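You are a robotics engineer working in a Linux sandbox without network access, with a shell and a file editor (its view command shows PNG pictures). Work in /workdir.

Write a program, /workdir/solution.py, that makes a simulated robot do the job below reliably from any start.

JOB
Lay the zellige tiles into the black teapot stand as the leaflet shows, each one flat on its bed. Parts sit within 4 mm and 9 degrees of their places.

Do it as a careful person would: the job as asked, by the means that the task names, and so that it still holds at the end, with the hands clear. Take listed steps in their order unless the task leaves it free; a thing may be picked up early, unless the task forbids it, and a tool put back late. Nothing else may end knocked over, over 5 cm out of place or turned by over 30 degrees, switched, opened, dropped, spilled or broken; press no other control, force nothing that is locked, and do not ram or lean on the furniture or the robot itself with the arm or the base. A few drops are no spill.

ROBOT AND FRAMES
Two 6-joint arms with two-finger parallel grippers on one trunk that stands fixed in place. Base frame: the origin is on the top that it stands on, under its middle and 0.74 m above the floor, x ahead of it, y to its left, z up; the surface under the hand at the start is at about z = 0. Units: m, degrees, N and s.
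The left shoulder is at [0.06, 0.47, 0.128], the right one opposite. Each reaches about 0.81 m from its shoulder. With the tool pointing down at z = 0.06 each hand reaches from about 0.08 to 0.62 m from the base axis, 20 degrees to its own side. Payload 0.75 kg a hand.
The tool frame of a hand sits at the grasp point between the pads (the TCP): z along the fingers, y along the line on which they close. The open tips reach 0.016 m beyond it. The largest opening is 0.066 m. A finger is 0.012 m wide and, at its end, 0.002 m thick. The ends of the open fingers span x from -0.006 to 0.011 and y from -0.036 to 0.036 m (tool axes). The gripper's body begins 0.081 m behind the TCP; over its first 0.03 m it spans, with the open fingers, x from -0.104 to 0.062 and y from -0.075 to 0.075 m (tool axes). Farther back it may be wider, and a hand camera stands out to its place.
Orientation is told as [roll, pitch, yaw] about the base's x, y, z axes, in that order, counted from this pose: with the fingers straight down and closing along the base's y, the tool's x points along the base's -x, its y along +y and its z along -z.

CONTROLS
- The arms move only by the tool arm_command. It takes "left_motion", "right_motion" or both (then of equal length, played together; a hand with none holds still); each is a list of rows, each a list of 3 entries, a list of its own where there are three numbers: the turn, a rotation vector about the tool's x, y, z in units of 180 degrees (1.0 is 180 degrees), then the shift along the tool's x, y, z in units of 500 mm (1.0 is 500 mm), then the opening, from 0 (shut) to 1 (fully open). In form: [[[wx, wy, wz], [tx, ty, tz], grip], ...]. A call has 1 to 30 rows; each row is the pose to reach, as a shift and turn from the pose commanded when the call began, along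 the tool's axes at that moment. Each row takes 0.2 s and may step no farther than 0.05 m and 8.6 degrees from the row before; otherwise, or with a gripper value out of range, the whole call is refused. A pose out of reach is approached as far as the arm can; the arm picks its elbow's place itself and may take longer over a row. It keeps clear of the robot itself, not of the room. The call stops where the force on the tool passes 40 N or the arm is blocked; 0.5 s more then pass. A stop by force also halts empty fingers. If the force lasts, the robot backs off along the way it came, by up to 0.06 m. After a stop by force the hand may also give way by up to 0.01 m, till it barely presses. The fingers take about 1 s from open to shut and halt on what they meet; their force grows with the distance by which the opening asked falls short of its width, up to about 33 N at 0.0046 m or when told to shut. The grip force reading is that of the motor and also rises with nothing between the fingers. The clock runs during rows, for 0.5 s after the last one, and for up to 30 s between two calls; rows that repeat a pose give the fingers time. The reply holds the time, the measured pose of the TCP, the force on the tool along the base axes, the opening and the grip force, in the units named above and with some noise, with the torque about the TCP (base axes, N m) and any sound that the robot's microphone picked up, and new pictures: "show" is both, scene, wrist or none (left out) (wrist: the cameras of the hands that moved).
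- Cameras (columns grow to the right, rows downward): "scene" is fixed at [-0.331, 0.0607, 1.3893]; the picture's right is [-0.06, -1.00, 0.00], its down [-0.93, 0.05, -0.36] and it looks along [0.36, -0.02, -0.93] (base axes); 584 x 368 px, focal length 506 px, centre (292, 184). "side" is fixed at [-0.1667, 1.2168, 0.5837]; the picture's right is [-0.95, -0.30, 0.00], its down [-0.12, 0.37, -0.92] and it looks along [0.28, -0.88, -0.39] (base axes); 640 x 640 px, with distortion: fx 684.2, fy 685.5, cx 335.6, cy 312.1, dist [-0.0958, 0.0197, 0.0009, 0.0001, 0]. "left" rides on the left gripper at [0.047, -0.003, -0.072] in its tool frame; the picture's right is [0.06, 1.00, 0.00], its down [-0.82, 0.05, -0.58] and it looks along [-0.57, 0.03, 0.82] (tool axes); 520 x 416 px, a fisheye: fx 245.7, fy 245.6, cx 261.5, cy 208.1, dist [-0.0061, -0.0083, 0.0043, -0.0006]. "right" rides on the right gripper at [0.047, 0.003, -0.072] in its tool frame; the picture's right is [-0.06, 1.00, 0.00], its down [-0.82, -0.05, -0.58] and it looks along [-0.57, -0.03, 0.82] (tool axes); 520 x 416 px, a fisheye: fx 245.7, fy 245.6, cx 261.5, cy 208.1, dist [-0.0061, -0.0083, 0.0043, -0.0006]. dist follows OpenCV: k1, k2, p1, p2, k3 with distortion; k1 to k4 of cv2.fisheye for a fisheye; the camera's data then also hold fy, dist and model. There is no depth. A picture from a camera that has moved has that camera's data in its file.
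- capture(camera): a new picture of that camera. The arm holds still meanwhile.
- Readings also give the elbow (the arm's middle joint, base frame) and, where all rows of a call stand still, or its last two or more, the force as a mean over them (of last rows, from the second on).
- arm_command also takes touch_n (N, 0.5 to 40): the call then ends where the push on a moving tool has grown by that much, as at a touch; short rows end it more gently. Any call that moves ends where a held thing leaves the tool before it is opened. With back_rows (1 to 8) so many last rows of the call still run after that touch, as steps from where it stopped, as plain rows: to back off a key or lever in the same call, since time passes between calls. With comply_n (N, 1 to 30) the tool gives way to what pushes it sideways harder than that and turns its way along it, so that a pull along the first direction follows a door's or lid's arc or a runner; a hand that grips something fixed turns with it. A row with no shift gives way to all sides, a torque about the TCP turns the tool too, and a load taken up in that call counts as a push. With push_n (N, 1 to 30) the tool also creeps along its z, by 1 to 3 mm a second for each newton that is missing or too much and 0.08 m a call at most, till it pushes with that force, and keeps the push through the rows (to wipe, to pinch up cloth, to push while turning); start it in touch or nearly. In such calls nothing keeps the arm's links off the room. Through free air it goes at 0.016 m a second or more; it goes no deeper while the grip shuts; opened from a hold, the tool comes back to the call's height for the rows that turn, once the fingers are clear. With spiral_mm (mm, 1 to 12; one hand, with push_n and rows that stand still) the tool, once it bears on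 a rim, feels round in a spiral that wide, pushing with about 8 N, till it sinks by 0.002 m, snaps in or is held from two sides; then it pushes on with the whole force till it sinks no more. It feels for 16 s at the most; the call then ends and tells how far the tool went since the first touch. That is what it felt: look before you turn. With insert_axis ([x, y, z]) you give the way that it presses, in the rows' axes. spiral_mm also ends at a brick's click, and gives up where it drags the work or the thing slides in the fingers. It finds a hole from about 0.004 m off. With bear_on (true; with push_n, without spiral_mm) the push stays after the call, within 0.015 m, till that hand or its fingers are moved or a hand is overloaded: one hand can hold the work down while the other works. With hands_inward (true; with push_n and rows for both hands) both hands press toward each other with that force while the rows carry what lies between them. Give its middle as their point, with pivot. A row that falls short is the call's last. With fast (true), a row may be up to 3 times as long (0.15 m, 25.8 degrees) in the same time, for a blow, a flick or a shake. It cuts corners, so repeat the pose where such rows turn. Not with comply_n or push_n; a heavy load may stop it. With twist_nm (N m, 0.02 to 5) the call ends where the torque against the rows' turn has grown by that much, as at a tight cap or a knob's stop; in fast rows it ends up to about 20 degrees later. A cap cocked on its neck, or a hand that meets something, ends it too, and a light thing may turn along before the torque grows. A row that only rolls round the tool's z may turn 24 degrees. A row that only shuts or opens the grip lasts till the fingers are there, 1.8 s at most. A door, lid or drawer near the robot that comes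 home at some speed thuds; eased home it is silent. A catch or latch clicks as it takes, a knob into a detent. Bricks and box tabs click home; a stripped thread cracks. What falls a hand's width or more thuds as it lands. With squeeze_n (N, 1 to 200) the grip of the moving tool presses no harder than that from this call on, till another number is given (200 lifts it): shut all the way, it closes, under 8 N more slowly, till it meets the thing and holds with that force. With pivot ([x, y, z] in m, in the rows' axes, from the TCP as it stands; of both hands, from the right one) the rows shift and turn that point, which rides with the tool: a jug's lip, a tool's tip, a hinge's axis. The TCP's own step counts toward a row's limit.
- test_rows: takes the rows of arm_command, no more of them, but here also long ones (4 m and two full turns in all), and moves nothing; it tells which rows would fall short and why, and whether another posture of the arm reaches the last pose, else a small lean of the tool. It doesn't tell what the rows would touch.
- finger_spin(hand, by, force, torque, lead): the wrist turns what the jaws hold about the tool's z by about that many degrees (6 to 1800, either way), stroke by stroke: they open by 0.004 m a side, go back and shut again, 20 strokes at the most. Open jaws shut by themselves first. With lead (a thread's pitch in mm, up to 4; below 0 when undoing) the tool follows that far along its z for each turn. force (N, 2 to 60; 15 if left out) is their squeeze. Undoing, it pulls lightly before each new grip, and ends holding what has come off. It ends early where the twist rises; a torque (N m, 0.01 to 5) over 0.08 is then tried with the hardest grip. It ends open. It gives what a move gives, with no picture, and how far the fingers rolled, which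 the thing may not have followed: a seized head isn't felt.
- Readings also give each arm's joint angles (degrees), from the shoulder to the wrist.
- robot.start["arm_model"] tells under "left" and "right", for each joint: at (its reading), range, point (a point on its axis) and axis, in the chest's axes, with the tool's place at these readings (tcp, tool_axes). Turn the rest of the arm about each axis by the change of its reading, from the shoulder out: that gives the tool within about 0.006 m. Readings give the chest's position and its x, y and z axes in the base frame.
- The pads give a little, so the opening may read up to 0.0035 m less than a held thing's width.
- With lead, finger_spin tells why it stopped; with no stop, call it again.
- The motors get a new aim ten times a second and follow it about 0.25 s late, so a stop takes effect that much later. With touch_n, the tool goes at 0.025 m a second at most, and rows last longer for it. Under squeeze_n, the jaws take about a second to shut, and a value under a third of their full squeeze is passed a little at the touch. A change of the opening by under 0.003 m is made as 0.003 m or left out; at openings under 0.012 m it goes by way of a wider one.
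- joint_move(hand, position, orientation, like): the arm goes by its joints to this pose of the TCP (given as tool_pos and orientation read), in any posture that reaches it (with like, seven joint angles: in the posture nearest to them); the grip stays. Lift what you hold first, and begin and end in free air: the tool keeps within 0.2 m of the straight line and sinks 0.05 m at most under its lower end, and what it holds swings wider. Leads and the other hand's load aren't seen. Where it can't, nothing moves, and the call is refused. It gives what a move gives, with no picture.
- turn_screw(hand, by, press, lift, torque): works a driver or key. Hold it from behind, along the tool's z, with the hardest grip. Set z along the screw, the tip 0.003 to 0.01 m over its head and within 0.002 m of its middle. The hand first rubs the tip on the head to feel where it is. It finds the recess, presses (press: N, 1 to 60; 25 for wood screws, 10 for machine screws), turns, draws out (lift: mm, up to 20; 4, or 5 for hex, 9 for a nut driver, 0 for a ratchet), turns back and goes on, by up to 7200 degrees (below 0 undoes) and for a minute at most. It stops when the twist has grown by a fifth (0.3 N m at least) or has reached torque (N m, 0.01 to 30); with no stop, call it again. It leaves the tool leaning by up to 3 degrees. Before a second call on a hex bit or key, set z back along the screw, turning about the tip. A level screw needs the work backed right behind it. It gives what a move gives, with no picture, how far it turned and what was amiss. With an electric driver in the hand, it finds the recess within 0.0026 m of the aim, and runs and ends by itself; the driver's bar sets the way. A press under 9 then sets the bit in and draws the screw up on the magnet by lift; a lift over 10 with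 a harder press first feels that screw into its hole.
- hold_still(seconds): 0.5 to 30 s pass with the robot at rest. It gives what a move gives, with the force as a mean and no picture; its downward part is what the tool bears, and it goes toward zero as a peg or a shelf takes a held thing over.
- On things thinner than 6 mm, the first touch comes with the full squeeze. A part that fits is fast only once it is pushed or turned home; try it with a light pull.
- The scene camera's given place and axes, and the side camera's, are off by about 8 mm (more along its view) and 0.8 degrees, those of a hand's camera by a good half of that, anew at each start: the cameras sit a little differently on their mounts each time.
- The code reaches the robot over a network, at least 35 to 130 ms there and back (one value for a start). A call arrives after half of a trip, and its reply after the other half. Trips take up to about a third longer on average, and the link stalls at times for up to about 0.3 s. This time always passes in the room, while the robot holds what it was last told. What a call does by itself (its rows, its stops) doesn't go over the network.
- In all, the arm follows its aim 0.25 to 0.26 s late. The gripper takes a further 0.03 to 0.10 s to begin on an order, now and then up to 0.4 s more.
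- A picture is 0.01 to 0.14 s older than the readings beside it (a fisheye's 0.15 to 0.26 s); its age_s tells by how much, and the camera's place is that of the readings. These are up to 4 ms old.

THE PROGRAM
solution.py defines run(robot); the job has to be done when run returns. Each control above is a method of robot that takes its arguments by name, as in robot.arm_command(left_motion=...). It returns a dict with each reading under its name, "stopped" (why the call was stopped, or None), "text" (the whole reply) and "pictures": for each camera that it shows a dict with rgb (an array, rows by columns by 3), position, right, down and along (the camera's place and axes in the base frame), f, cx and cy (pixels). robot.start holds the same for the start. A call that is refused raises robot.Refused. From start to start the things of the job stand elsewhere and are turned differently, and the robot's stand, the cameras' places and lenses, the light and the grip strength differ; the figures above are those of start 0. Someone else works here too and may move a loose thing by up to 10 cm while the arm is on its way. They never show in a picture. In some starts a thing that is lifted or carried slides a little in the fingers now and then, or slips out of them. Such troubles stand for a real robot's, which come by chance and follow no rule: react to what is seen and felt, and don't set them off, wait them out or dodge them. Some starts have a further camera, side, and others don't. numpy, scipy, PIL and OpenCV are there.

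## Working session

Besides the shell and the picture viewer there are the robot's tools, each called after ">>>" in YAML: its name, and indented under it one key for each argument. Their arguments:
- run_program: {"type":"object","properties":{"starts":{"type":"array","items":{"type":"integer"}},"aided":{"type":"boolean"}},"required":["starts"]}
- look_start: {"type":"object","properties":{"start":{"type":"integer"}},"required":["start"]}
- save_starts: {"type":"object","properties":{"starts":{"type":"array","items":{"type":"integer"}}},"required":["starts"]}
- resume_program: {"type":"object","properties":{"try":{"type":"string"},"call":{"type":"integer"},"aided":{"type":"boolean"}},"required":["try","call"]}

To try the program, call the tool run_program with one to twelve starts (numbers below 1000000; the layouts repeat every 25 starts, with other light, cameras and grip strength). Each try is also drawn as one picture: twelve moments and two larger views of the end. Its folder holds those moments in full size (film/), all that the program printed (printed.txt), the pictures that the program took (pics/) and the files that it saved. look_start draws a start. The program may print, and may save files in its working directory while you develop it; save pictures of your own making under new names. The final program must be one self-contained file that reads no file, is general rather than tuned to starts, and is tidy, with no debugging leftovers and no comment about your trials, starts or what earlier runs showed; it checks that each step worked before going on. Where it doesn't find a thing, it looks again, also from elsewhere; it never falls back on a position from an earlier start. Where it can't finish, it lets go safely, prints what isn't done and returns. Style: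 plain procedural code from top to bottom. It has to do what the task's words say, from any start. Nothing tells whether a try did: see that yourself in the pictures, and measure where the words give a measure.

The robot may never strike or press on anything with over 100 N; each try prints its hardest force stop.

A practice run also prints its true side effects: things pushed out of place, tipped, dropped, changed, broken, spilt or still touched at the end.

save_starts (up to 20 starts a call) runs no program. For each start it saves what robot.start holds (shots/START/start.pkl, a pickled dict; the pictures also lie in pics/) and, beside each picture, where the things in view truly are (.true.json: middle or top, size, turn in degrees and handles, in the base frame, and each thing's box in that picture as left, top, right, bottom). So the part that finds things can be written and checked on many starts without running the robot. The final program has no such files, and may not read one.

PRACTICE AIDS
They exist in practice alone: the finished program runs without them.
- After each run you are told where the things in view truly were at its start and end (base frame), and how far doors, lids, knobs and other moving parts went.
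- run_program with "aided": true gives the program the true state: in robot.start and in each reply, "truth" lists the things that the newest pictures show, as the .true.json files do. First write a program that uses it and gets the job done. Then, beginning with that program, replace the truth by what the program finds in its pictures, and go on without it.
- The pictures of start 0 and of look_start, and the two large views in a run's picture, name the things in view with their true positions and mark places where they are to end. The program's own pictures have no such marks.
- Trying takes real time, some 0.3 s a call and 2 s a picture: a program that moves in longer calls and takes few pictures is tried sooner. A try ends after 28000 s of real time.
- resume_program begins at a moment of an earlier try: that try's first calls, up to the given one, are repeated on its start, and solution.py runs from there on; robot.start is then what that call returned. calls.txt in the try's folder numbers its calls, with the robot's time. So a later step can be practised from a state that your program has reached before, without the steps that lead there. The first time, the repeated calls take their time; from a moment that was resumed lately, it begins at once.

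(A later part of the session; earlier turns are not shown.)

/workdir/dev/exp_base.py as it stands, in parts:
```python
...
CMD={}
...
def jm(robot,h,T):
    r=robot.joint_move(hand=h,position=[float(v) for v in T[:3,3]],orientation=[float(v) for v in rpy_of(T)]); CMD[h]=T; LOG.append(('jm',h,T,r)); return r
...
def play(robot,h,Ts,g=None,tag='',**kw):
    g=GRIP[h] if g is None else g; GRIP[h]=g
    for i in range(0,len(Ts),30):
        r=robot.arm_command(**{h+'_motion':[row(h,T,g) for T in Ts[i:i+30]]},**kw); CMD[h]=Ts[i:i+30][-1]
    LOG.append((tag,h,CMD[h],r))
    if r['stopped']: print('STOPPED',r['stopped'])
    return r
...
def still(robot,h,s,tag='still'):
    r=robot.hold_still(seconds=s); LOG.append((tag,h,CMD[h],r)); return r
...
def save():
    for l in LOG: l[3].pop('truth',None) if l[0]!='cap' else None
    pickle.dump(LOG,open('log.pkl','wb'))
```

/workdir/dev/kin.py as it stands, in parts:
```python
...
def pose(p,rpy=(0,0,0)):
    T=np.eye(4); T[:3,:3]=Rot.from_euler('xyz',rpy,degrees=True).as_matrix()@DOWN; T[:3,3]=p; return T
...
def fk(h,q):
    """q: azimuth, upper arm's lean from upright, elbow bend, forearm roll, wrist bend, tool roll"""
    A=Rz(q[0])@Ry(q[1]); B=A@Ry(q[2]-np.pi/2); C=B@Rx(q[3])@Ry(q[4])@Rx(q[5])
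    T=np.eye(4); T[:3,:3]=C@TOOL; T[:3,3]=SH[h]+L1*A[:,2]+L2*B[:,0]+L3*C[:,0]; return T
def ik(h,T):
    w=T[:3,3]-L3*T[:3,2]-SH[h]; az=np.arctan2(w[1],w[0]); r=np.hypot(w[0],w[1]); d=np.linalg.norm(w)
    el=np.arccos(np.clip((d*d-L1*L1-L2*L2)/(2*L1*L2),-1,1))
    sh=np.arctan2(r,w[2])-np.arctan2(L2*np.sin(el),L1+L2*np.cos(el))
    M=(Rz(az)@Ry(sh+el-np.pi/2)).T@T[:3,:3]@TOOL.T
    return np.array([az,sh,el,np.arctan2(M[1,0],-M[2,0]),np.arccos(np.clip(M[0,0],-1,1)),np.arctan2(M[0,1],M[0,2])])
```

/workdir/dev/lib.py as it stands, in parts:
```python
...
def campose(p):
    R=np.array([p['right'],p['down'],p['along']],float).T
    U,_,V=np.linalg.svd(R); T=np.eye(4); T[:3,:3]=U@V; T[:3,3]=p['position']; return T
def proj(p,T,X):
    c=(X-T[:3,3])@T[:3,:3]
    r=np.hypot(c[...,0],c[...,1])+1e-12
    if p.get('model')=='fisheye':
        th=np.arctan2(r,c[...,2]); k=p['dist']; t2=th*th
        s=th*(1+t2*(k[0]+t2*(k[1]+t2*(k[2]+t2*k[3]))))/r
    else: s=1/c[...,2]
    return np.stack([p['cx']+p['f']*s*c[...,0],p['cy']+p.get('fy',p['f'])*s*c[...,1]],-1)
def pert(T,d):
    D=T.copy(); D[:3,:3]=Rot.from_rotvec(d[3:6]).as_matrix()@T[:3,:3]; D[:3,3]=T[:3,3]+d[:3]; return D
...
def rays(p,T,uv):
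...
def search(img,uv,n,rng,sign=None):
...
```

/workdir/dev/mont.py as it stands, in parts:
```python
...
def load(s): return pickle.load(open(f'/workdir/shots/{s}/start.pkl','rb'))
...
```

View /workdir/dev/v.png

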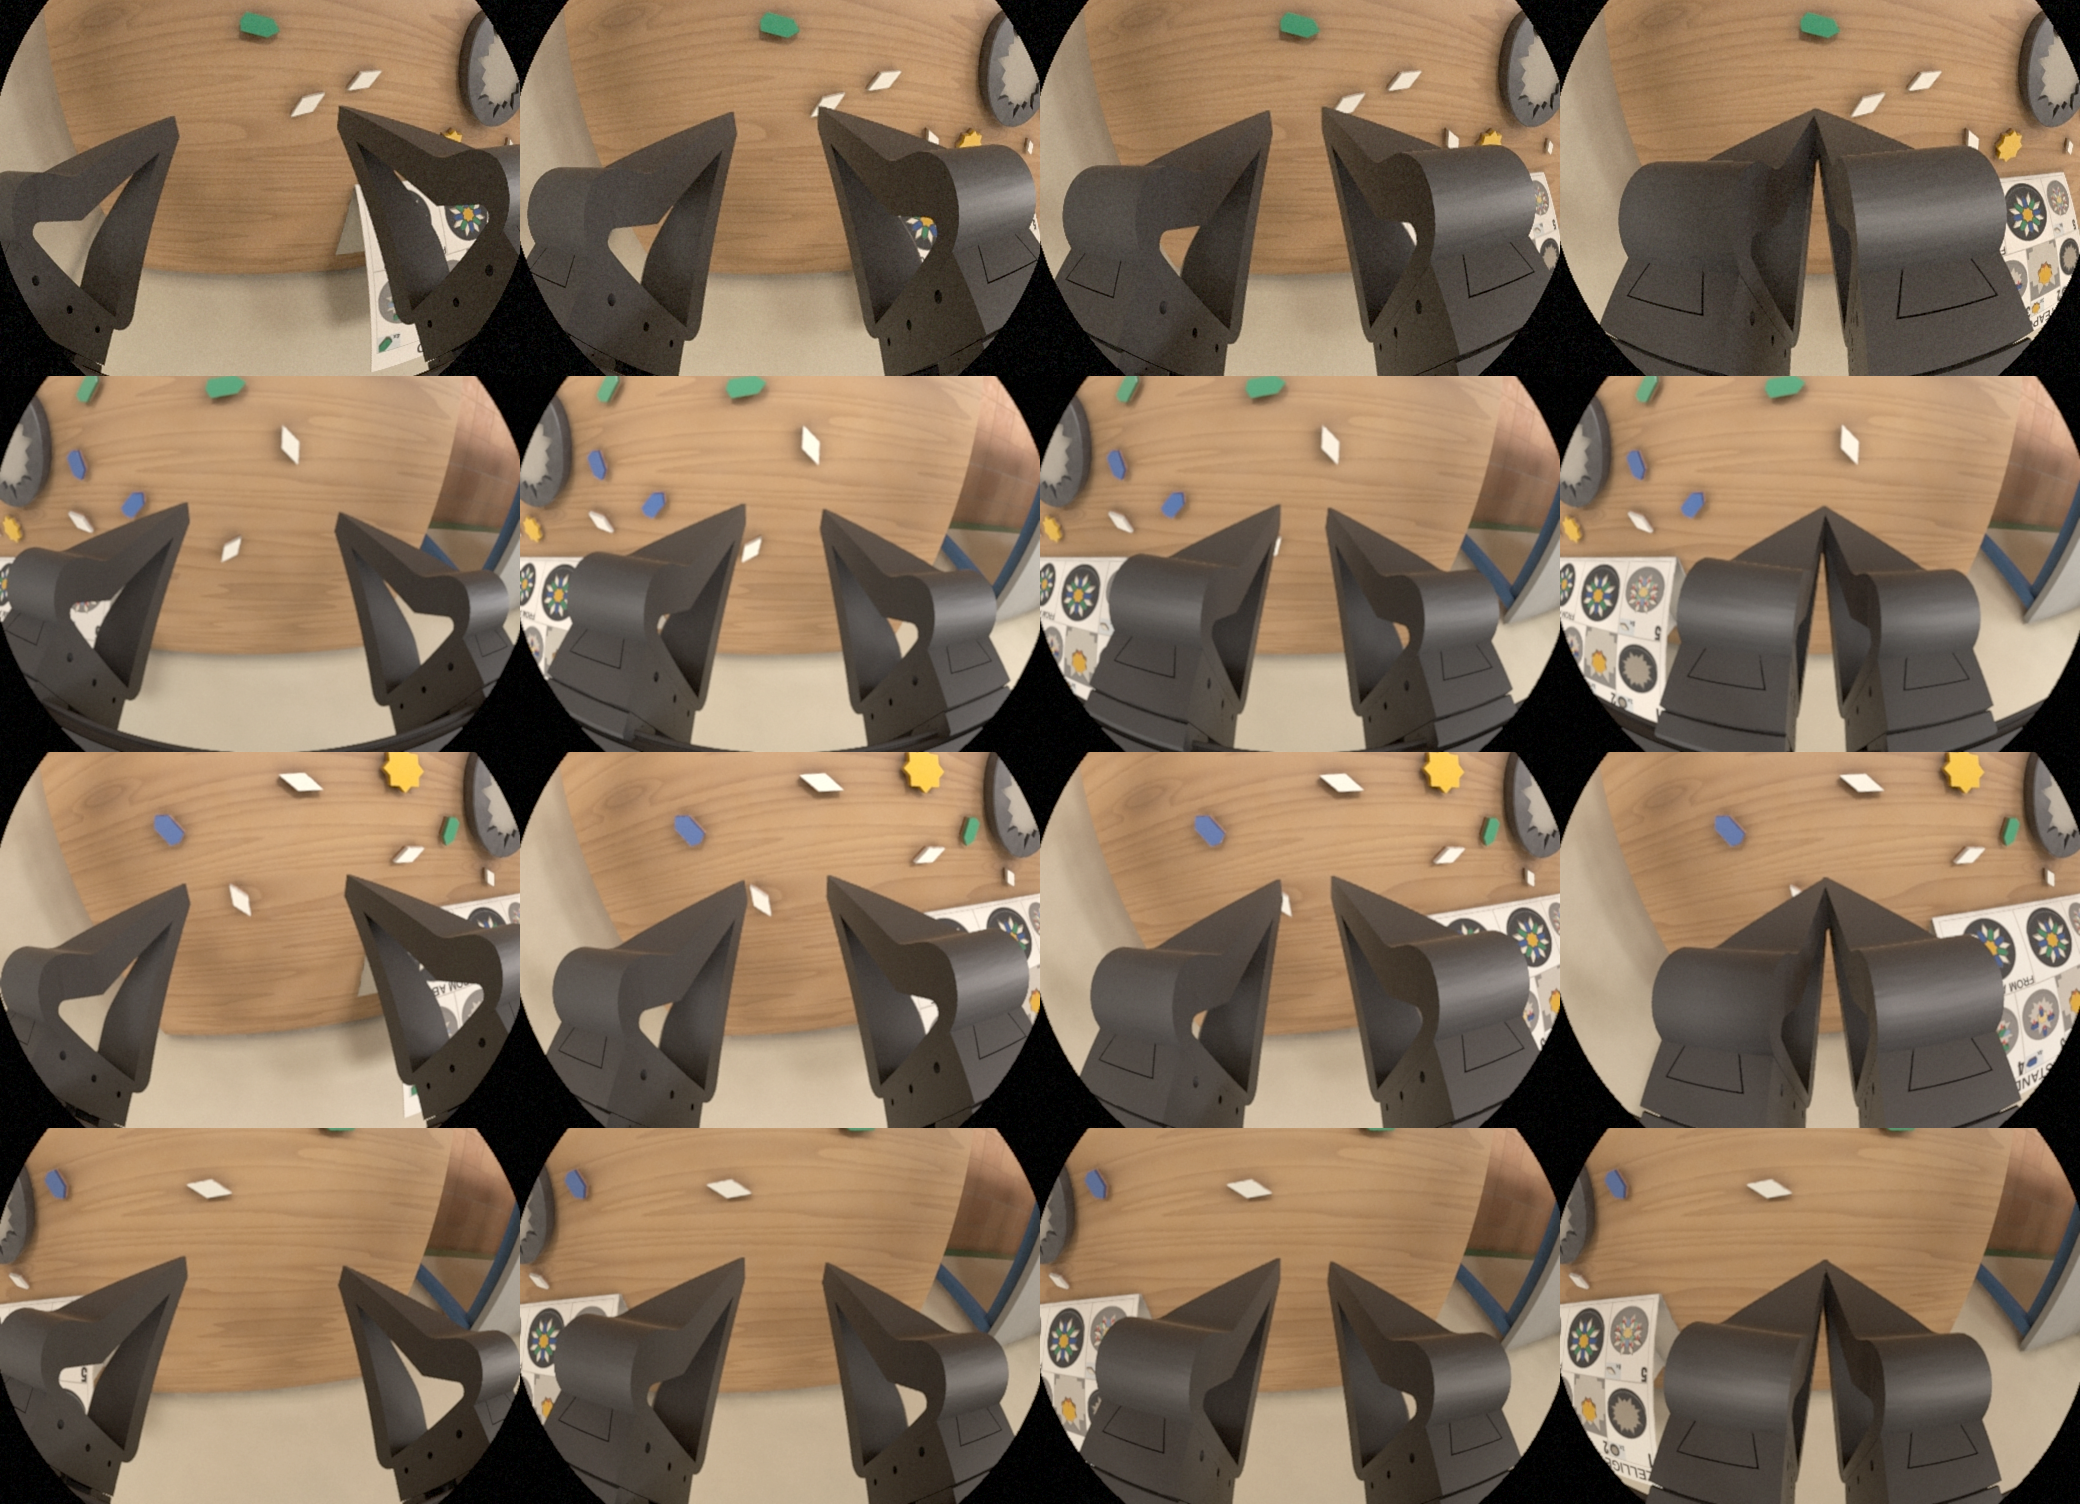

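```bash
cd /workdir/dev; cat > an3.py <<'E'
from lib import *
L=pickle.load(open(f'../runs/005_start2/log.pkl','rb'))
ims=[r['pictures'][h]['rgb'][:,:,::-1] for tag,h,T,r in L if tag=='finger']
o=[]
for i in (0,2,4):
    im=cv2.resize(ims[i][150:260,90:440],None,fx=5,fy=5,interpolation=cv2.INTER_CUBIC); o.append((255*(im/255.)**.55).astype(np.uint8))
cv2.imwrite('v.png',np.vstack(o))
E
python3 an3.py
```

```text
(no output)
```

View /workdir/dev/v.png

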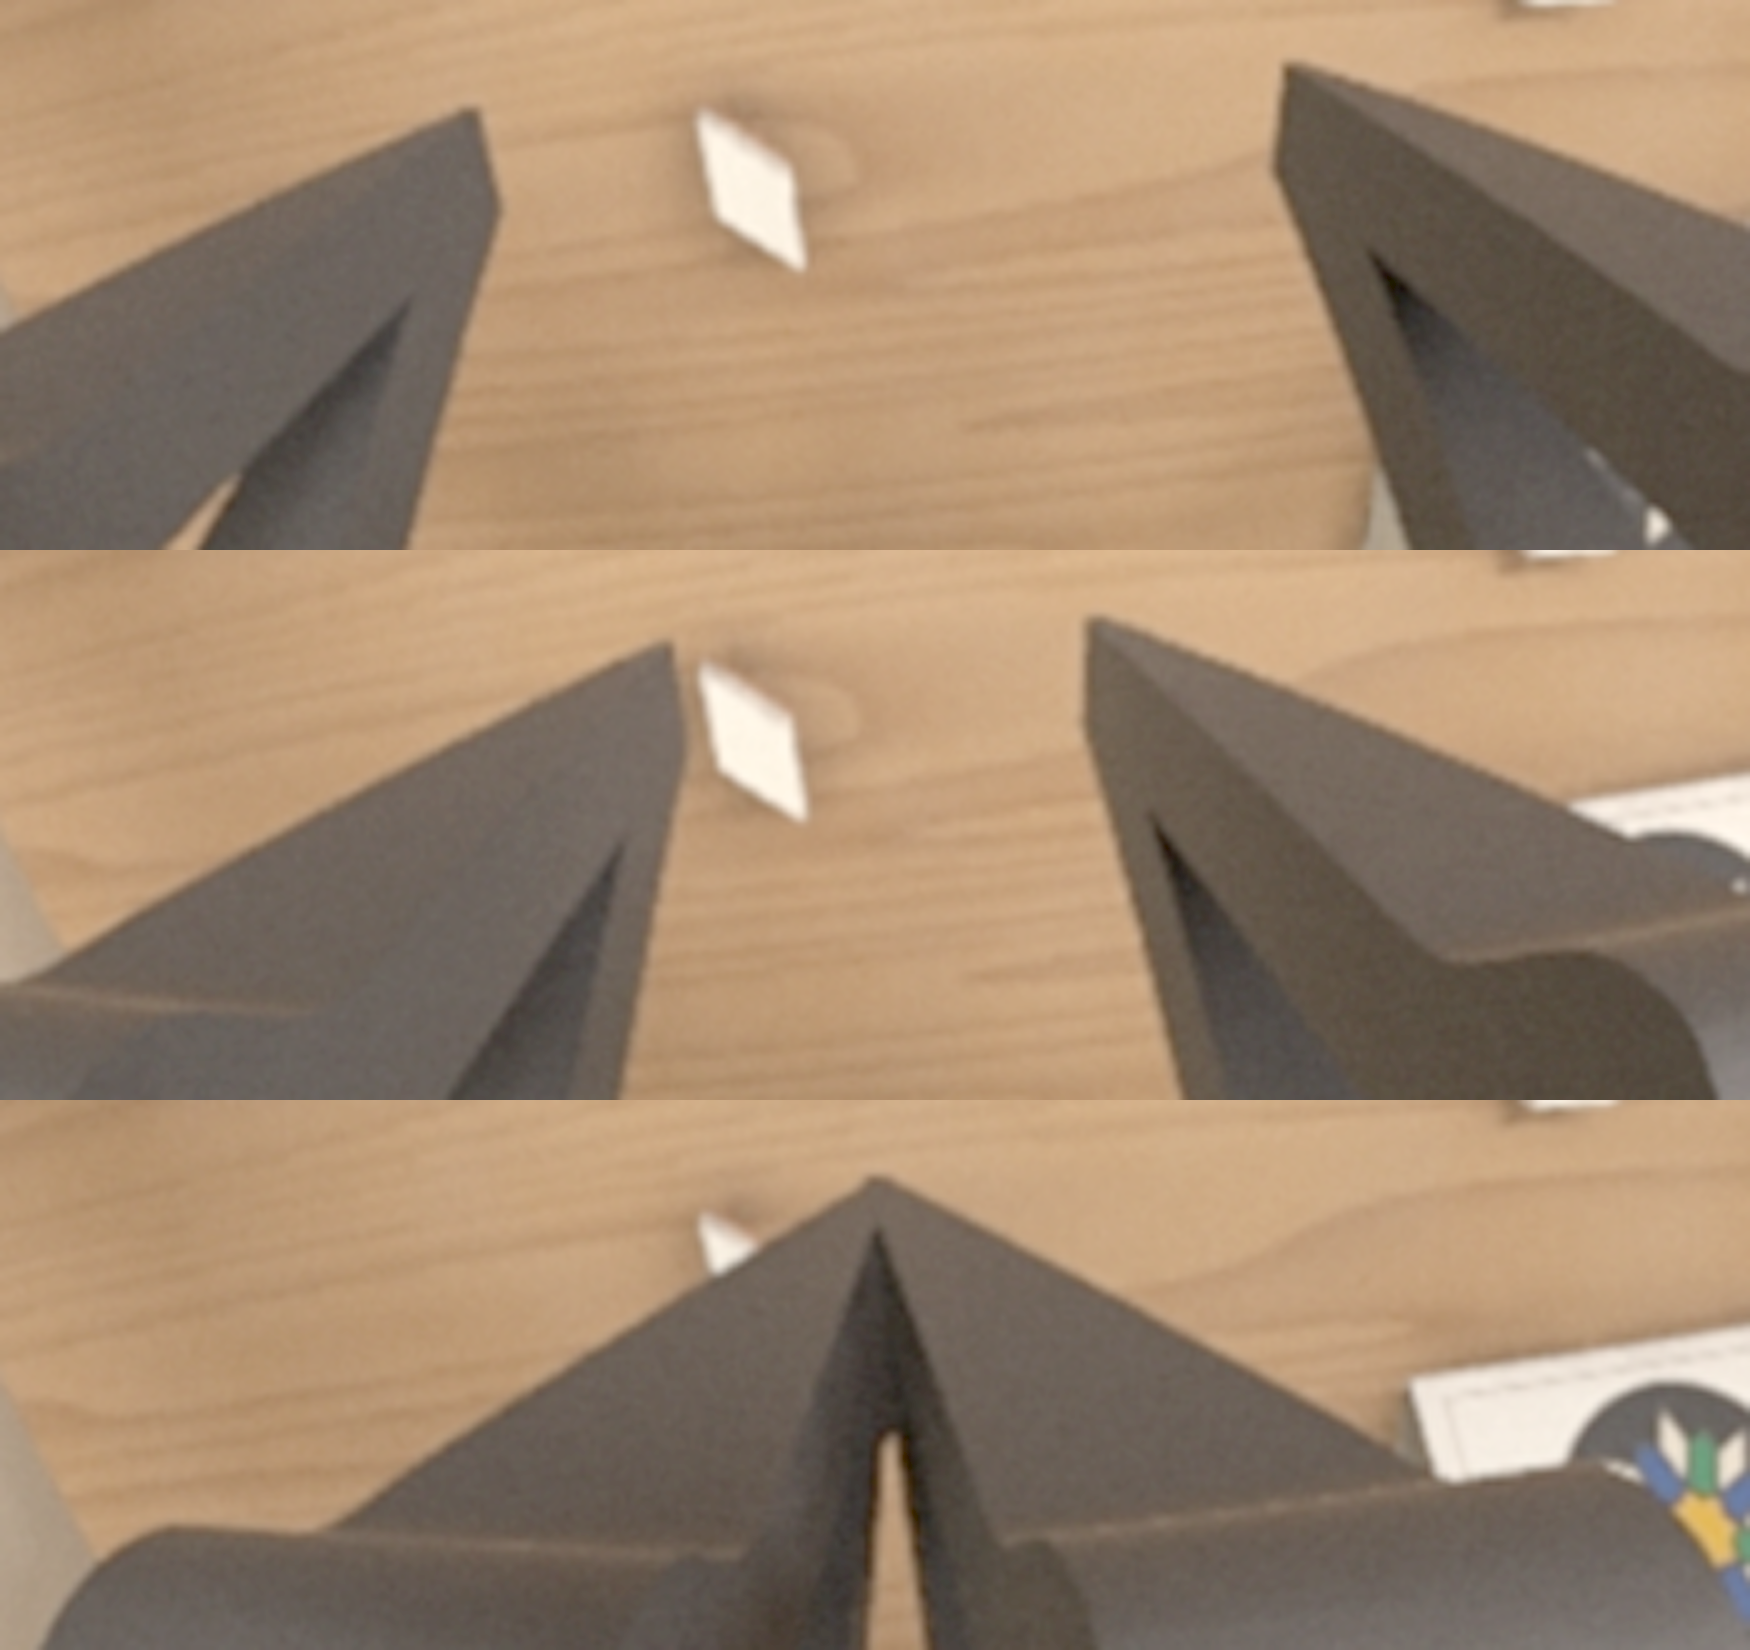

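```bash
cd /workdir/dev; cat > fing.py <<'E'
from lib import *
from kin import *
np.set_printoptions(precision=4,suppress=True,linewidth=200)
groups=[]
for s in (0,2):
    L=pickle.load(open(f'../runs/005_start{s}/log.pkl','rb'))
    for hh in ('right','left'):
        g=[(r['pictures'][h],r[h+'_grip_width'],np.linalg.inv(pose(r[h+'_tool_pos'],r[h+'_orientation']))@campose(r['pictures'][h])) for tag,h,T,r in L if tag=='finger' and h==hh]
        groups.append((f'{s}{hh}',g[0][2],[(p,w) for p,w,_ in g if w>0.01]))
for s in range(20):
    if s in (0,2): continue
    r=pickle.load(open(f'../shots/{s}/start.pkl','rb'))
    for h in ('right','left'):
        p=r['pictures'][h]
        groups.append((f'{s}{h}',np.linalg.inv(pose(r[h+'_tool_pos'],r[h+'_orientation']))@campose(p),[(p,r[h+'_grip_width'])]))
if __name__=='__main__':
    _,M,ps=groups[2]; p=ps[0][0]
    def tri(obs):
        def res(X): return np.concatenate([proj(p,M,np.array([X[0],s*(w/2+X[1]),X[2]]))-uv for uv,s,w in obs])
        o=least_squares(res,[0,0,0.0],x_scale=1e-3); print(o.x,o.fun)
    f=lambda x,y:np.array([90+(x+.5)/5-.5,150+(y%550+.5)/5-.5])
    tri([(f(1285,64),1,.066),(f(478,108),-1,.066),(f(1088,618),1,.033),(f(671,641),-1,.033)])
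    tri([(f(1274,170),1,.066),(f(500,210),-1,.066),(f(1083,722),1,.033),(f(685,745),-1,.033)])
    tri([(f(1435,1479),1,0),(f(325,1531),-1,0),(f(20,985),-1,.033)])
    tri([((420,340),1,.066),((145,336),-1,.066)])
E
python3 fing.py
```

```text
[0.0004 0.0032 0.0287] [-7.298   0.3107 -3.0677 -0.0594 -3.2234  0.3609 -7.459   0.4833]
[-0.0101  0.003   0.0277] [-7.0055 -0.0275 -3.0314 -0.3284 -2.8927  0.8287 -6.897   0.5059]
[ 0.0111  0.027  -0.0291] [-5.4681  0.6742 -8.5311  0.1999  3.2947 -0.4189]
[-28394.0826  17885.9369  10818.0084] [-7.8265 -7.56   -7.1295  8.1888]
```

```bash
cd /workdir/dev; cat > fing2.py <<'E'
from fing import *
# finger model (+y finger, y from half opening): P1 front tip, P2 rear tip, P3 base of rear edge, P0/P4 front outer edge
def lines(m):
    P1=np.array([m[0],m[1],m[2]]);P2=np.array([m[3],m[1],m[4]]);P3=np.array([m[5],m[6],-0.045]);P0=np.array([m[0],m[1]+m[7],m[2]]);P4=np.array([m[8],m[9],-0.015])
    return [(P0,P4,np.linspace(0.03,0.75,24)),(P1,P2,np.linspace(0.15,0.85,8)),(P2,P3,np.linspace(0.03,0.9,30))]
def pts(m,w,eps=0):
    X=np.vstack([a+(b-a)*(f[:,None]+eps) for a,b,f in lines(m)])+[0,w/2,0]
    return np.vstack([X,X*[1,-1,1]])
sgn=np.r_[[1]*24,[-1]*38]; sgn=np.r_[sgn,-sgn]
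m=np.array([0.006,0.0003,0.016,-0.0045,0.016,-0.020,0.0045,0.001,0.0135,0.018])
def gray(p): return np.sqrt(cv2.GaussianBlur(p['rgb'].astype(np.float32).mean(2),(0,0),0.6))
def geo(p,T,m,w):
    uv=proj(p,T,pts(m,w)); t=proj(p,T,pts(m,w,1e-3))-uv; t/=np.linalg.norm(t,axis=1)[:,None]
    return uv,np.c_[t[:,1],-t[:,0]]*sgn[:,None]
_,M,ps=groups[2]; p=ps[0][0]
f=lambda x,y:np.array([90+(x+.5)/5-.5,150+(y%550+.5)/5-.5])
# seed from hand-picked corners
def res(x):
    mm=x[3:]; T=pert(M,np.r_[x[:3],0,0,0]); L=lines(mm); r=[]
    for P,obs in ((L[1][0],[(f(1285,64),1,.066),(f(478,108),-1,.066),(f(1088,618),1,.033),(f(671,641),-1,.033)]),(L[1][1],[(f(1274,170),1,.066),(f(500,210),-1,.066),(f(1083,722),1,.033),(f(685,745),-1,.033)])):
        for uv,s,w in obs: r+=list(proj(p,T,(P+[0,w/2,0])*[1,s,1])-uv)
    for k,obs in ((0,[(f(1435,1479),1,0),(f(325,1531),-1,0),(f(20,985),-1,.033),(f(1750,228),1,.066),(f(0,330),-1,.066)]),(2,[(f(1408,549),1,.066),(f(410,549),-1,.066),(f(1182,1099),1,.033),(f(620,1099),-1,.033),((410,360),1,.066),((148,380),-1,.066)])):
        for uv,s,w in obs:
            a=rays(p,T,np.array(uv,float)); A,B=[(P+[0,w/2,0])*[1,s,1]-T[:3,3] for P in L[k][:2]]; n=np.cross(A,B); r.append(245*a@n/np.linalg.norm(n))
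    return np.r_[r,(mm[2]-0.016)*1e5,(mm[0]+mm[3])*1e5,(mm[7]-0.001)*1e5]
o=least_squares(res,np.r_[0,0,0,m],x_scale=1e-3,loss='soft_l1'); print(o.x,o.fun); m=o.x[3:]
D=np.zeros((len(groups),6))
G=[[gray(p) for p,w in g[2]] for g in groups]
for i,(nm,M,ps) in enumerate(groups):
    p,w=ps[0]; best=(-1e9,)
    B=cv2.GaussianBlur(G[i][0],(0,0),1.0)
    for d in np.stack(np.meshgrid(*[np.arange(-0.012,0.0121,0.001)]*2,np.arange(-0.012,0.0121,0.002)),-1).reshape(-1,3):
        T=M.copy(); T[:3,3]+=d; uv,n=geo(p,T,m,w)
        a,b=uv+3*n,uv-3*n
        sc=np.clip(map_coordinates(B,a.T[::-1],order=1)-map_coordinates(B,b.T[::-1],order=1),-2,2).mean()
        if sc>best[0]: best=(sc,d)
    D[i,:3]=best[1]; print(nm,best)
for rng in (4,3,2,1.5):
    obs=[]
    for i,(nm,M,ps) in enumerate(groups):
        for (p,w),g in zip(ps,G[i]):
            uv,n=geo(p,pert(M,D[i]),m,w); d,s=search(g,uv,n,rng,1); ok=s>0.5
            if w<0.03: ok[24:32]=ok[86:94]=False
            obs.append((i,p,w,ok,uv+n*d[:,None],n))
    def res(x):
        mm=x[:10]; DD=x[10:].reshape(-1,6)
        r=[((proj(p,pert(groups[i][1],DD[i]),pts(mm,w))-u)*n).sum(1)[ok]/0.25 for i,p,w,ok,u,n in obs]
        return np.r_[np.concatenate(r),(DD/([0.003]*3+[0.005]*3)).ravel()*0.5]
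    o=least_squares(res,np.r_[m,D.ravel()],x_scale=1e-3,loss='soft_l1',max_nfev=12); m=o.x[:10]; D=o.x[10:].reshape(-1,6)
    print(rng,m*1000,np.median(np.abs(o.fun))*0.25)
for g,d in zip(groups,D): print(g[0],np.round(d[:3]*1000,1),np.round(np.degrees(d[3:]),2),np.round(1000*(g[1][:3,3]),1))
print(D.mean(0),D.std(0))
pickle.dump((m,{g[0]:pert(g[1],d) for g,d in zip(groups,D)}),open('fing.pkl','wb'))
E
time python3 fing2.py
```

```text
[-0.0004 -0.0025 -0.002   0.0049  0.0002  0.016  -0.0049  0.016  -0.0245  0.0053  0.001   0.0119  0.0128] [ -0.2424   0.2111  -0.2151  -0.3246   0.0021   0.253   -0.0625  -0.063   -0.5662  -0.1346   0.1727  -0.4531   0.1986   0.8027   0.3075   0.1702   0.7234   0.7378   0.116   -0.1925  -0.4307   0.6661
  -1.0135   0.4569   0.3562 -10.2865  -0.4298   0.      -0.      -0.0005]
0right (np.float32(2.0), array([-0.009,  0.002, -0.002]))
0left (np.float32(2.0), array([ 0.004, -0.001, -0.008]))
2right (np.float32(1.9979234), array([ 0.   , -0.002, -0.002]))
2left (np.float32(2.0), array([ 0.002, -0.001,  0.   ]))
1right (np.float32(1.983981), array([ 0.007, -0.002, -0.01 ]))
1left (np.float32(1.9539894), array([-0.003, -0.002, -0.004]))
3right (np.float32(1.8516029), array([ 0.003, -0.005, -0.006]))
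3left (np.float32(1.7834908), array([-0.007, -0.003, -0.002]))
4right (np.float32(1.9658781), array([-0.007, -0.007, -0.004]))
4left (np.float32(1.9196211), array([-0.004,  0.003,  0.004]))
5right (np.float32(1.9897461), array([-0.003, -0.002, -0.002]))
5left (np.float32(2.0), array([-0.008, -0.002,  0.004]))
6right (np.float32(1.9438403), array([-0.007,  0.004,  0.   ]))
6left (np.float32(1.9609168), array([-0.007, -0.004, -0.002]))
7right (np.float32(1.9723557), array([-0.006,  0.001,  0.006]))
7left (np.float32(1.975534), array([-0.002, -0.002, -0.002]))
8right (np.float32(1.9920378), array([-0.002, -0.003,  0.   ]))
8left (np.float32(1.7209938), array([-0.004, -0.001, -0.002]))
9right (np.float32(1.8699641), array([0.001, 0.002, 0.004]))
9left (np.float32(1.9376858), array([-0.004, -0.003,  0.006]))
10right (np.float32(1.7826464), array([0.002, 0.003, 0.004]))
10left (np.float32(1.959484), array([-0.003,  0.001, -0.002]))
11right (np.float32(1.8359047), array([-0.002, -0.003,  0.004]))
11left (np.float32(1.9799492), array([-0.011,  0.004,  0.008]))
12right (np.float32(1.7878735), array([-0.004,  0.002,  0.002]))
12left (np.float32(1.953332), array([-0.002, -0.004,  0.004]))
13right (np.float32(1.907178), array([-0.006, -0.002,  0.002]))
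13left (np.float32(2.0), array([ 0.001,  0.001, -0.008]))
14right (np.float32(1.9506469), array([-0.005,  0.002, -0.002]))
14left (np.float32(1.9966677), array([-0.001, -0.002,  0.   ]))
15right (np.float32(1.9787222), array([-0.005,  0.   ,  0.002]))
15left (np.float32(1.9062533), array([-0.004, -0.003, -0.004]))
16right (np.float32(1.9770269), array([-0.004,  0.002, -0.006]))
16left (np.float32(1.683768), array([-0.012, -0.002,  0.008]))
17right (np.float32(1.9711205), array([0.   , 0.001, 0.002]))
17left (np.float32(1.9854971), array([-0.005, -0.002, -0.006]))
18right (np.float32(1.9622964), array([ 0.005,  0.003, -0.008]))
18left (np.float32(1.9957019), array([ 0.001, -0.005, -0.002]))
19right (np.float32(1.6169633), array([-0.012, -0.002,  0.002]))
19left (np.float32(1.9681056), array([-0.001, -0.002, -0.002]))
4 [  5.3765  -0.062   14.6941  -4.2477  14.7173 -25.8432   5.9151   2.1548  11.3394  15.1182] 0.19938438190253238
3 [  5.5264  -0.0476  14.7067  -4.2296  14.7156 -25.7831   5.9602   1.8669  11.5423  14.6434] 0.11775829188837579
2 [  8.4999  -0.0663  14.7719  -1.1771  14.823  -22.8601   5.9839   2.131   14.582   14.7271] 0.08975531929795313
1.5 [  8.5055  -0.0654  15.2866  -1.1763  15.3292 -23.0383   6.034    2.1195  14.6907  14.9295] 0.08816776323072355
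0right [-4.6  2.8 -2.6] [-0.03 -0.47  0.31] [ 48.1   1.9 -70.7]
0left [ 5.5 -2.  -5.6] [-0.38  0.5  -0.55] [ 47.9  -2.9 -72.5]
2right [ 3.1 -1.1 -1.9] [ 0.6  -0.07  0.57] [ 46.8   3.3 -70.5]
2left [ 5.8 -0.6 -0.6] [ 0.1   0.   -0.19] [ 47.   -3.6 -72.7]
1right [10.1 -2.5 -7.6] [-0.08 -0.2   0.02] [ 46.7   3.3 -70.9]
1left [ 0.1 -1.3 -2.3] [-0.24 -0.15  0.72] [ 47.4  -3.1 -72.5]
3right [ 5.8 -4.4 -5.9] [-0.    0.21  0.33] [ 47.2   2.2 -71. ]
3left [-3.1 -2.5 -1.8] [ 0.2  -0.36 -0.06] [ 47.5  -3.  -72.1]
4right [-4.1 -6.2 -1.6] [-0.03 -0.38  0.42] [ 46.5   3.4 -70.6]
4left [-1.4  3.2  4.7] [ 0.37  0.08 -0.11] [ 47.3  -3.2 -72.5]
5right [ 0.5 -1.7 -2.4] [-0.15  0.05  0.48] [ 47.1   1.9 -70.7]
5left [-3.9 -2.1  4.5] [-0.07 -0.19 -0.18] [ 48.   -3.2 -72.4]
6right [-4.5  3.9  1.6] [-0.17  0.37  0.18] [ 47.6   1.9 -71. ]
6left [-3.8 -4.3  0. ] [-0.18 -0.26 -0.02] [ 48.1  -3.  -72.2]
7right [-2.9  0.5  6.4] [-0.33  0.16 -0.32] [ 47.5   3.6 -70.7]
7left [ 0.8 -2.8 -1.5] [-0.49  0.17 -0.05] [ 47.1  -2.7 -72.7]
8right [ 1.3 -1.9  0.4] [0.18 0.35 0.34] [ 48.    3.5 -70.5]
8left [-2.2 -2.1  1. ] [-0.74  0.01 -0.15] [ 47.6  -2.2 -72.3]
9right [4.6 3.3 2.2] [0.5  0.34 0.34] [ 47.    3.5 -70.6]
9left [-0.4 -3.8  6.5] [-0.39 -0.42 -0.55] [ 47.1  -3.  -72.7]
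10right [5.  2.5 4.3] [-0.45 -0.03  0.27] [ 47.3   2.2 -70.8]
10left [-0.1  1.3 -2.7] [-0.3   0.37 -0.08] [ 47.9  -2.8 -72.6]
11right [ 1.  -2.2  5. ] [ 0.04 -0.06  0.66] [ 46.5   2.5 -70.8]
11left [-7.7  4.4  6.9] [ 0.27 -0.13  0.07] [ 47.8  -3.  -72.7]
12right [-0.7  1.1  1.2] [ 0.05 -0.13 -0.22] [ 46.7   2.9 -70.5]
12left [ 0.5 -4.4  6.4] [-0.25 -0.14 -0.07] [ 47.2  -3.3 -72.5]
13right [-2.5 -2.2  3.2] [-0.04 -0.19 -0.03] [ 47.3   3.9 -70.6]
13left [ 4.3  0.7 -6.5] [-0.42  0.29 -0.09] [ 46.9  -3.  -72.9]
14right [-2.9  2.8  0. ] [0.33 0.45 0.06] [ 48.2   3.2 -70.5]
14left [ 2.  -2.3  1.1] [ 0.03  0.13 -0.74] [ 47.6  -2.5 -72.2]
15right [-1.7  1.1  2.2] [ 0.44 -0.1   0.38] [ 48.1   3.3 -70.8]
15left [-0.7 -3.8 -2.6] [-0.44 -0.24 -0.34] [ 47.8  -2.5 -72.5]
16right [-0.8  3.4 -4.8] [ 0.4  -0.28  0.52] [ 47.4   3.7 -70.5]
16left [-9.5 -2.8 10.4] [-0.67  0.07 -0.38] [ 46.8  -2.9 -72.7]
17right [2.5 2.  1.7] [-0.07  0.44  0.52] [ 46.6   2.3 -70.8]
17left [-0.9 -2.3 -5.4] [-0.23 -0.5   0.23] [ 47.9  -3.4 -72.7]
18right [ 7.8  2.7 -7.1] [-0.34  0.02 -0.04] [ 48.    2.6 -70.4]
18left [ 5.2 -4.3 -4.5] [ 0.15 -0.06  0.23] [ 47.9  -2.6 -72.2]
19right [-11.2  -2.4   2.2] [-0.41  0.61 -0.07] [ 49.   3. -70.]
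19left [ 3.3 -2.2 -2.1] [-0.41 -0.04  0.07] [ 47.5  -2.6 -72.1]
[-0.     -0.0008  0.0001 -0.0016  0.0001  0.0011] [0.0045 0.0028 0.0043 0.0056 0.0048 0.0059]
real	1m37.300s
user	1m40.714s
sys	0m0.587s
```

```bash
cd /workdir; cat > dev/e3.py <<'E'
def run(robot):
    h='right'
    jm(robot,h,pose([0.30,-0.06,0.12]))
    q0=ik(h,CMD[h]); sg=np.array([1,1,1,1,1,1.])
    for k in range(8): play(robot,h,[fk(h,q0)],tag='same')
    for k in range(1,41): play(robot,h,[fk(h,q0+sg*np.radians(0.06*k))],tag='stair')
    for k in range(8): play(robot,h,[CMD[h]],tag='same')
    for k in range(4): still(robot,h,1.0)
    play(robot,h,[fk(h,q0-sg*np.radians(2.5))]*3,tag='back')
    play(robot,h,[fk(h,q0)]*3,tag='back')
    for k in range(1,41): play(robot,h,[fk(h,q0+sg*np.radians(0.06*k))],tag='stair')
    save()
E
cat dev/kin.py dev/exp_base.py dev/e3.py > solution.py
cat > dev/an1.py <<'E'
from kin import *
import pickle,sys
np.set_printoptions(precision=2,suppress=True,linewidth=200,formatter={'float':lambda v:f'{v:6.2f}'})
L=pickle.load(open(sys.argv[1]+'/log.pkl','rb'))
q0=None
for tag,h,T,r in L:
    if h+'_tool_pos' not in r: continue
    qc=np.degrees(ik(h,T)); j=np.array(r[h+'_joint angles'])[[0,1,3,4,5,6]]+[0,11.2,-11.2,0,0,0]
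    if tag=='jm': q0=qc; P0=T[:3,3]
    print(f"{tag:6s}{(qc-q0)[0]:5.2f}",np.round(j-q0+((q0+0.05)%0.1-0.05),1),(np.array(r[h+'_tool_pos'])-T[:3,3])*1000)
E
```

```text
(no output)
```

>>> run_program:
  starts: [3]

```text
start 3: the program crashed; ended at 51 s after 62 calls; force stops 0; side effects: none; picture: runs/006_start3/film.png
truly, at the start (base frame, m): teapot stand middle [0.33, 0.022, 0.013], turned -159.0 degrees; star tile middle [0.134, -0.244, 0.008], turned -1.0 degrees; petal tile middle [0.097, 0.136, 0.008], turned 89.0 degrees; diamond tile middle [0.395, 0.253, 0.008], turned 109.0 degrees; diamond tile middle [0.369, 0.421, 0.008], turned -130.0 degrees; petal tile middle [0.457, 0.256, 0.008], turned -156.0 degrees; diamond tile middle [0.443, -0.306, 0.008], turned 67.0 degrees; diamond tile middle [0.152, -0.083, 0.008], turned -15.0 degrees; diamond tile middle [0.231, 0.22, 0.008], turned 94.0 degrees; petal tile middle [0.186, -0.165, 0.008], turned -176.0 degrees; diamond tile middle [0.374, 0.495, 0.008], turned -122.0 degrees; petal tile middle [0.265, 0.35, 0.008], turned 81.0 degrees; diamond tile middle [0.446, -0.149, 0.008], turned 19.0 degrees; diamond tile middle [0.403, -0.475, 0.008], turned 144.0 degrees; petal tile middle [0.52, -0.206, 0.008], turned 40.0 degrees; petal tile middle [0.219, -0.286, 0.008], turned 36.0 degrees
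truly, at the end (base frame, m): teapot stand middle [0.33, 0.022, 0.013], turned -159.0 degrees; star tile middle [0.134, -0.244, 0.008], turned -1.0 degrees; petal tile middle [0.097, 0.136, 0.008], turned 89.0 degrees; diamond tile middle [0.395, 0.253, 0.008], turned 109.0 degrees; diamond tile middle [0.369, 0.421, 0.008], turned -130.0 degrees; petal tile middle [0.457, 0.256, 0.008], turned -156.0 degrees; diamond tile middle [0.443, -0.306, 0.008], turned 67.0 degrees; diamond tile middle [0.152, -0.083, 0.008], turned -15.0 degrees; diamond tile middle [0.231, 0.22, 0.008], turned 94.0 degrees; petal tile middle [0.186, -0.165, 0.008], turned -176.0 degrees; diamond tile middle [0.374, 0.495, 0.008], turned -122.0 degrees; petal tile middle [0.265, 0.35, 0.008], turned 81.0 degrees; diamond tile middle [0.446, -0.149, 0.008], turned 19.0 degrees; diamond tile middle [0.403, -0.475, 0.008], turned 144.0 degrees; petal tile middle [0.52, -0.206, 0.008], turned 40.0 degrees; petal tile middle [0.219, -0.286, 0.008], turned 36.0 degrees
Traceback (most recent call last):
  File "solution.py", line 62, in run
    play(robot,h,[fk(h,q0-sg*np.radians(2.5))]*3,tag='back')
    ~~~~^^^^^^^^^^^^^^^^^^^^^^^^^^^^^^^^^^^^^^^^^^^^^^^^^^^^
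  File "solution.py", line 36, in play
    r=robot.arm_command(**{h+'_motion':[row(h,T,g) for T in Ts[i:i+30]]},**kw); CMD[h]=Ts[i:i+30][-1]
Refused: row 1 steps farther than a row can; nothing moved
```

```bash
cd /workdir/dev; python3 an1.py ../runs/006_start3
```

```text
Traceback (most recent call last):
  File "/workdir/dev/an1.py", line 4, in <module>
    L=pickle.load(open(sys.argv[1]+'/log.pkl','rb'))
                  ~~~~^^^^^^^^^^^^^^^^^^^^^^^^^^^^^
FileNotFoundError: [Errno 2] No such file or directory: '../runs/006_start3/log.pkl'
```

```bash
cd /workdir; sed -i 's/\[fk(h,q0-sg\*np.radians(2.5))\]\*3/line(CMD[h],fk(h,q0-sg*np.radians(2.5)))/; s/\[fk(h,q0)\]\*3/line(CMD[h],fk(h,q0))/' dev/e3.py; cat dev/kin.py dev/exp_base.py dev/e3.py > solution.py
```

```text
(no output)
```

>>> run_program:
  starts: [3]
  aided: true

```text
start 3: the program ran to its end; ended at 84 s after 103 calls; force stops 0; side effects: none; picture: runs/007_start3/film.png
truly, at the start (base frame, m): teapot stand middle [0.33, 0.022, 0.013], turned -159.0 degrees; star tile middle [0.134, -0.244, 0.008], turned -1.0 degrees; petal tile middle [0.097, 0.136, 0.008], turned 89.0 degrees; diamond tile middle [0.395, 0.253, 0.008], turned 109.0 degrees; diamond tile middle [0.369, 0.421, 0.008], turned -130.0 degrees; petal tile middle [0.457, 0.256, 0.008], turned -156.0 degrees; diamond tile middle [0.443, -0.306, 0.008], turned 67.0 degrees; diamond tile middle [0.152, -0.083, 0.008], turned -15.0 degrees; diamond tile middle [0.231, 0.22, 0.008], turned 94.0 degrees; petal tile middle [0.186, -0.165, 0.008], turned -176.0 degrees; diamond tile middle [0.374, 0.495, 0.008], turned -122.0 degrees; petal tile middle [0.265, 0.35, 0.008], turned 81.0 degrees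; diamond tile middle [0.446, -0.149, 0.008], turned 19.0 degrees; diamond tile middle [0.403, -0.475, 0.008], turned 144.0 degrees; petal tile middle [0.52, -0.206, 0.008], turned 40.0 degrees; petal tile middle [0.219, -0.286, 0.008], turned 36.0 degrees
truly, at the end (base frame, m): teapot stand middle [0.33, 0.022, 0.013], turned -159.0 degrees; star tile middle [0.134, -0.244, 0.008], turned -1.0 degrees; petal tile middle [0.097, 0.136, 0.008], turned 89.0 degrees; diamond tile middle [0.395, 0.253, 0.008], turned 109.0 degrees; diamond tile middle [0.369, 0.421, 0.008], turned -130.0 degrees; petal tile middle [0.457, 0.256, 0.008], turned -156.0 degrees; diamond tile middle [0.443, -0.306, 0.008], turned 67.0 degrees; diamond tile middle [0.152, -0.083, 0.008], turned -15.0 degrees; diamond tile middle [0.231, 0.22, 0.008], turned 94.0 degrees; petal tile middle [0.186, -0.165, 0.008], turned -176.0 degrees; diamond tile middle [0.374, 0.495, 0.008], turned -122.0 degrees; petal tile middle [0.265, 0.35, 0.008], turned 81.0 degrees; diamond tile middle [0.446, -0.149, 0.008], turned 19.0 degrees; diamond tile middle [0.403, -0.475, 0.008], turned 144.0 degrees; petal tile middle [0.52, -0.206, 0.008], turned 40.0 degrees; petal tile middle [0.219, -0.286, 0.008], turned 36.0 degrees
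```

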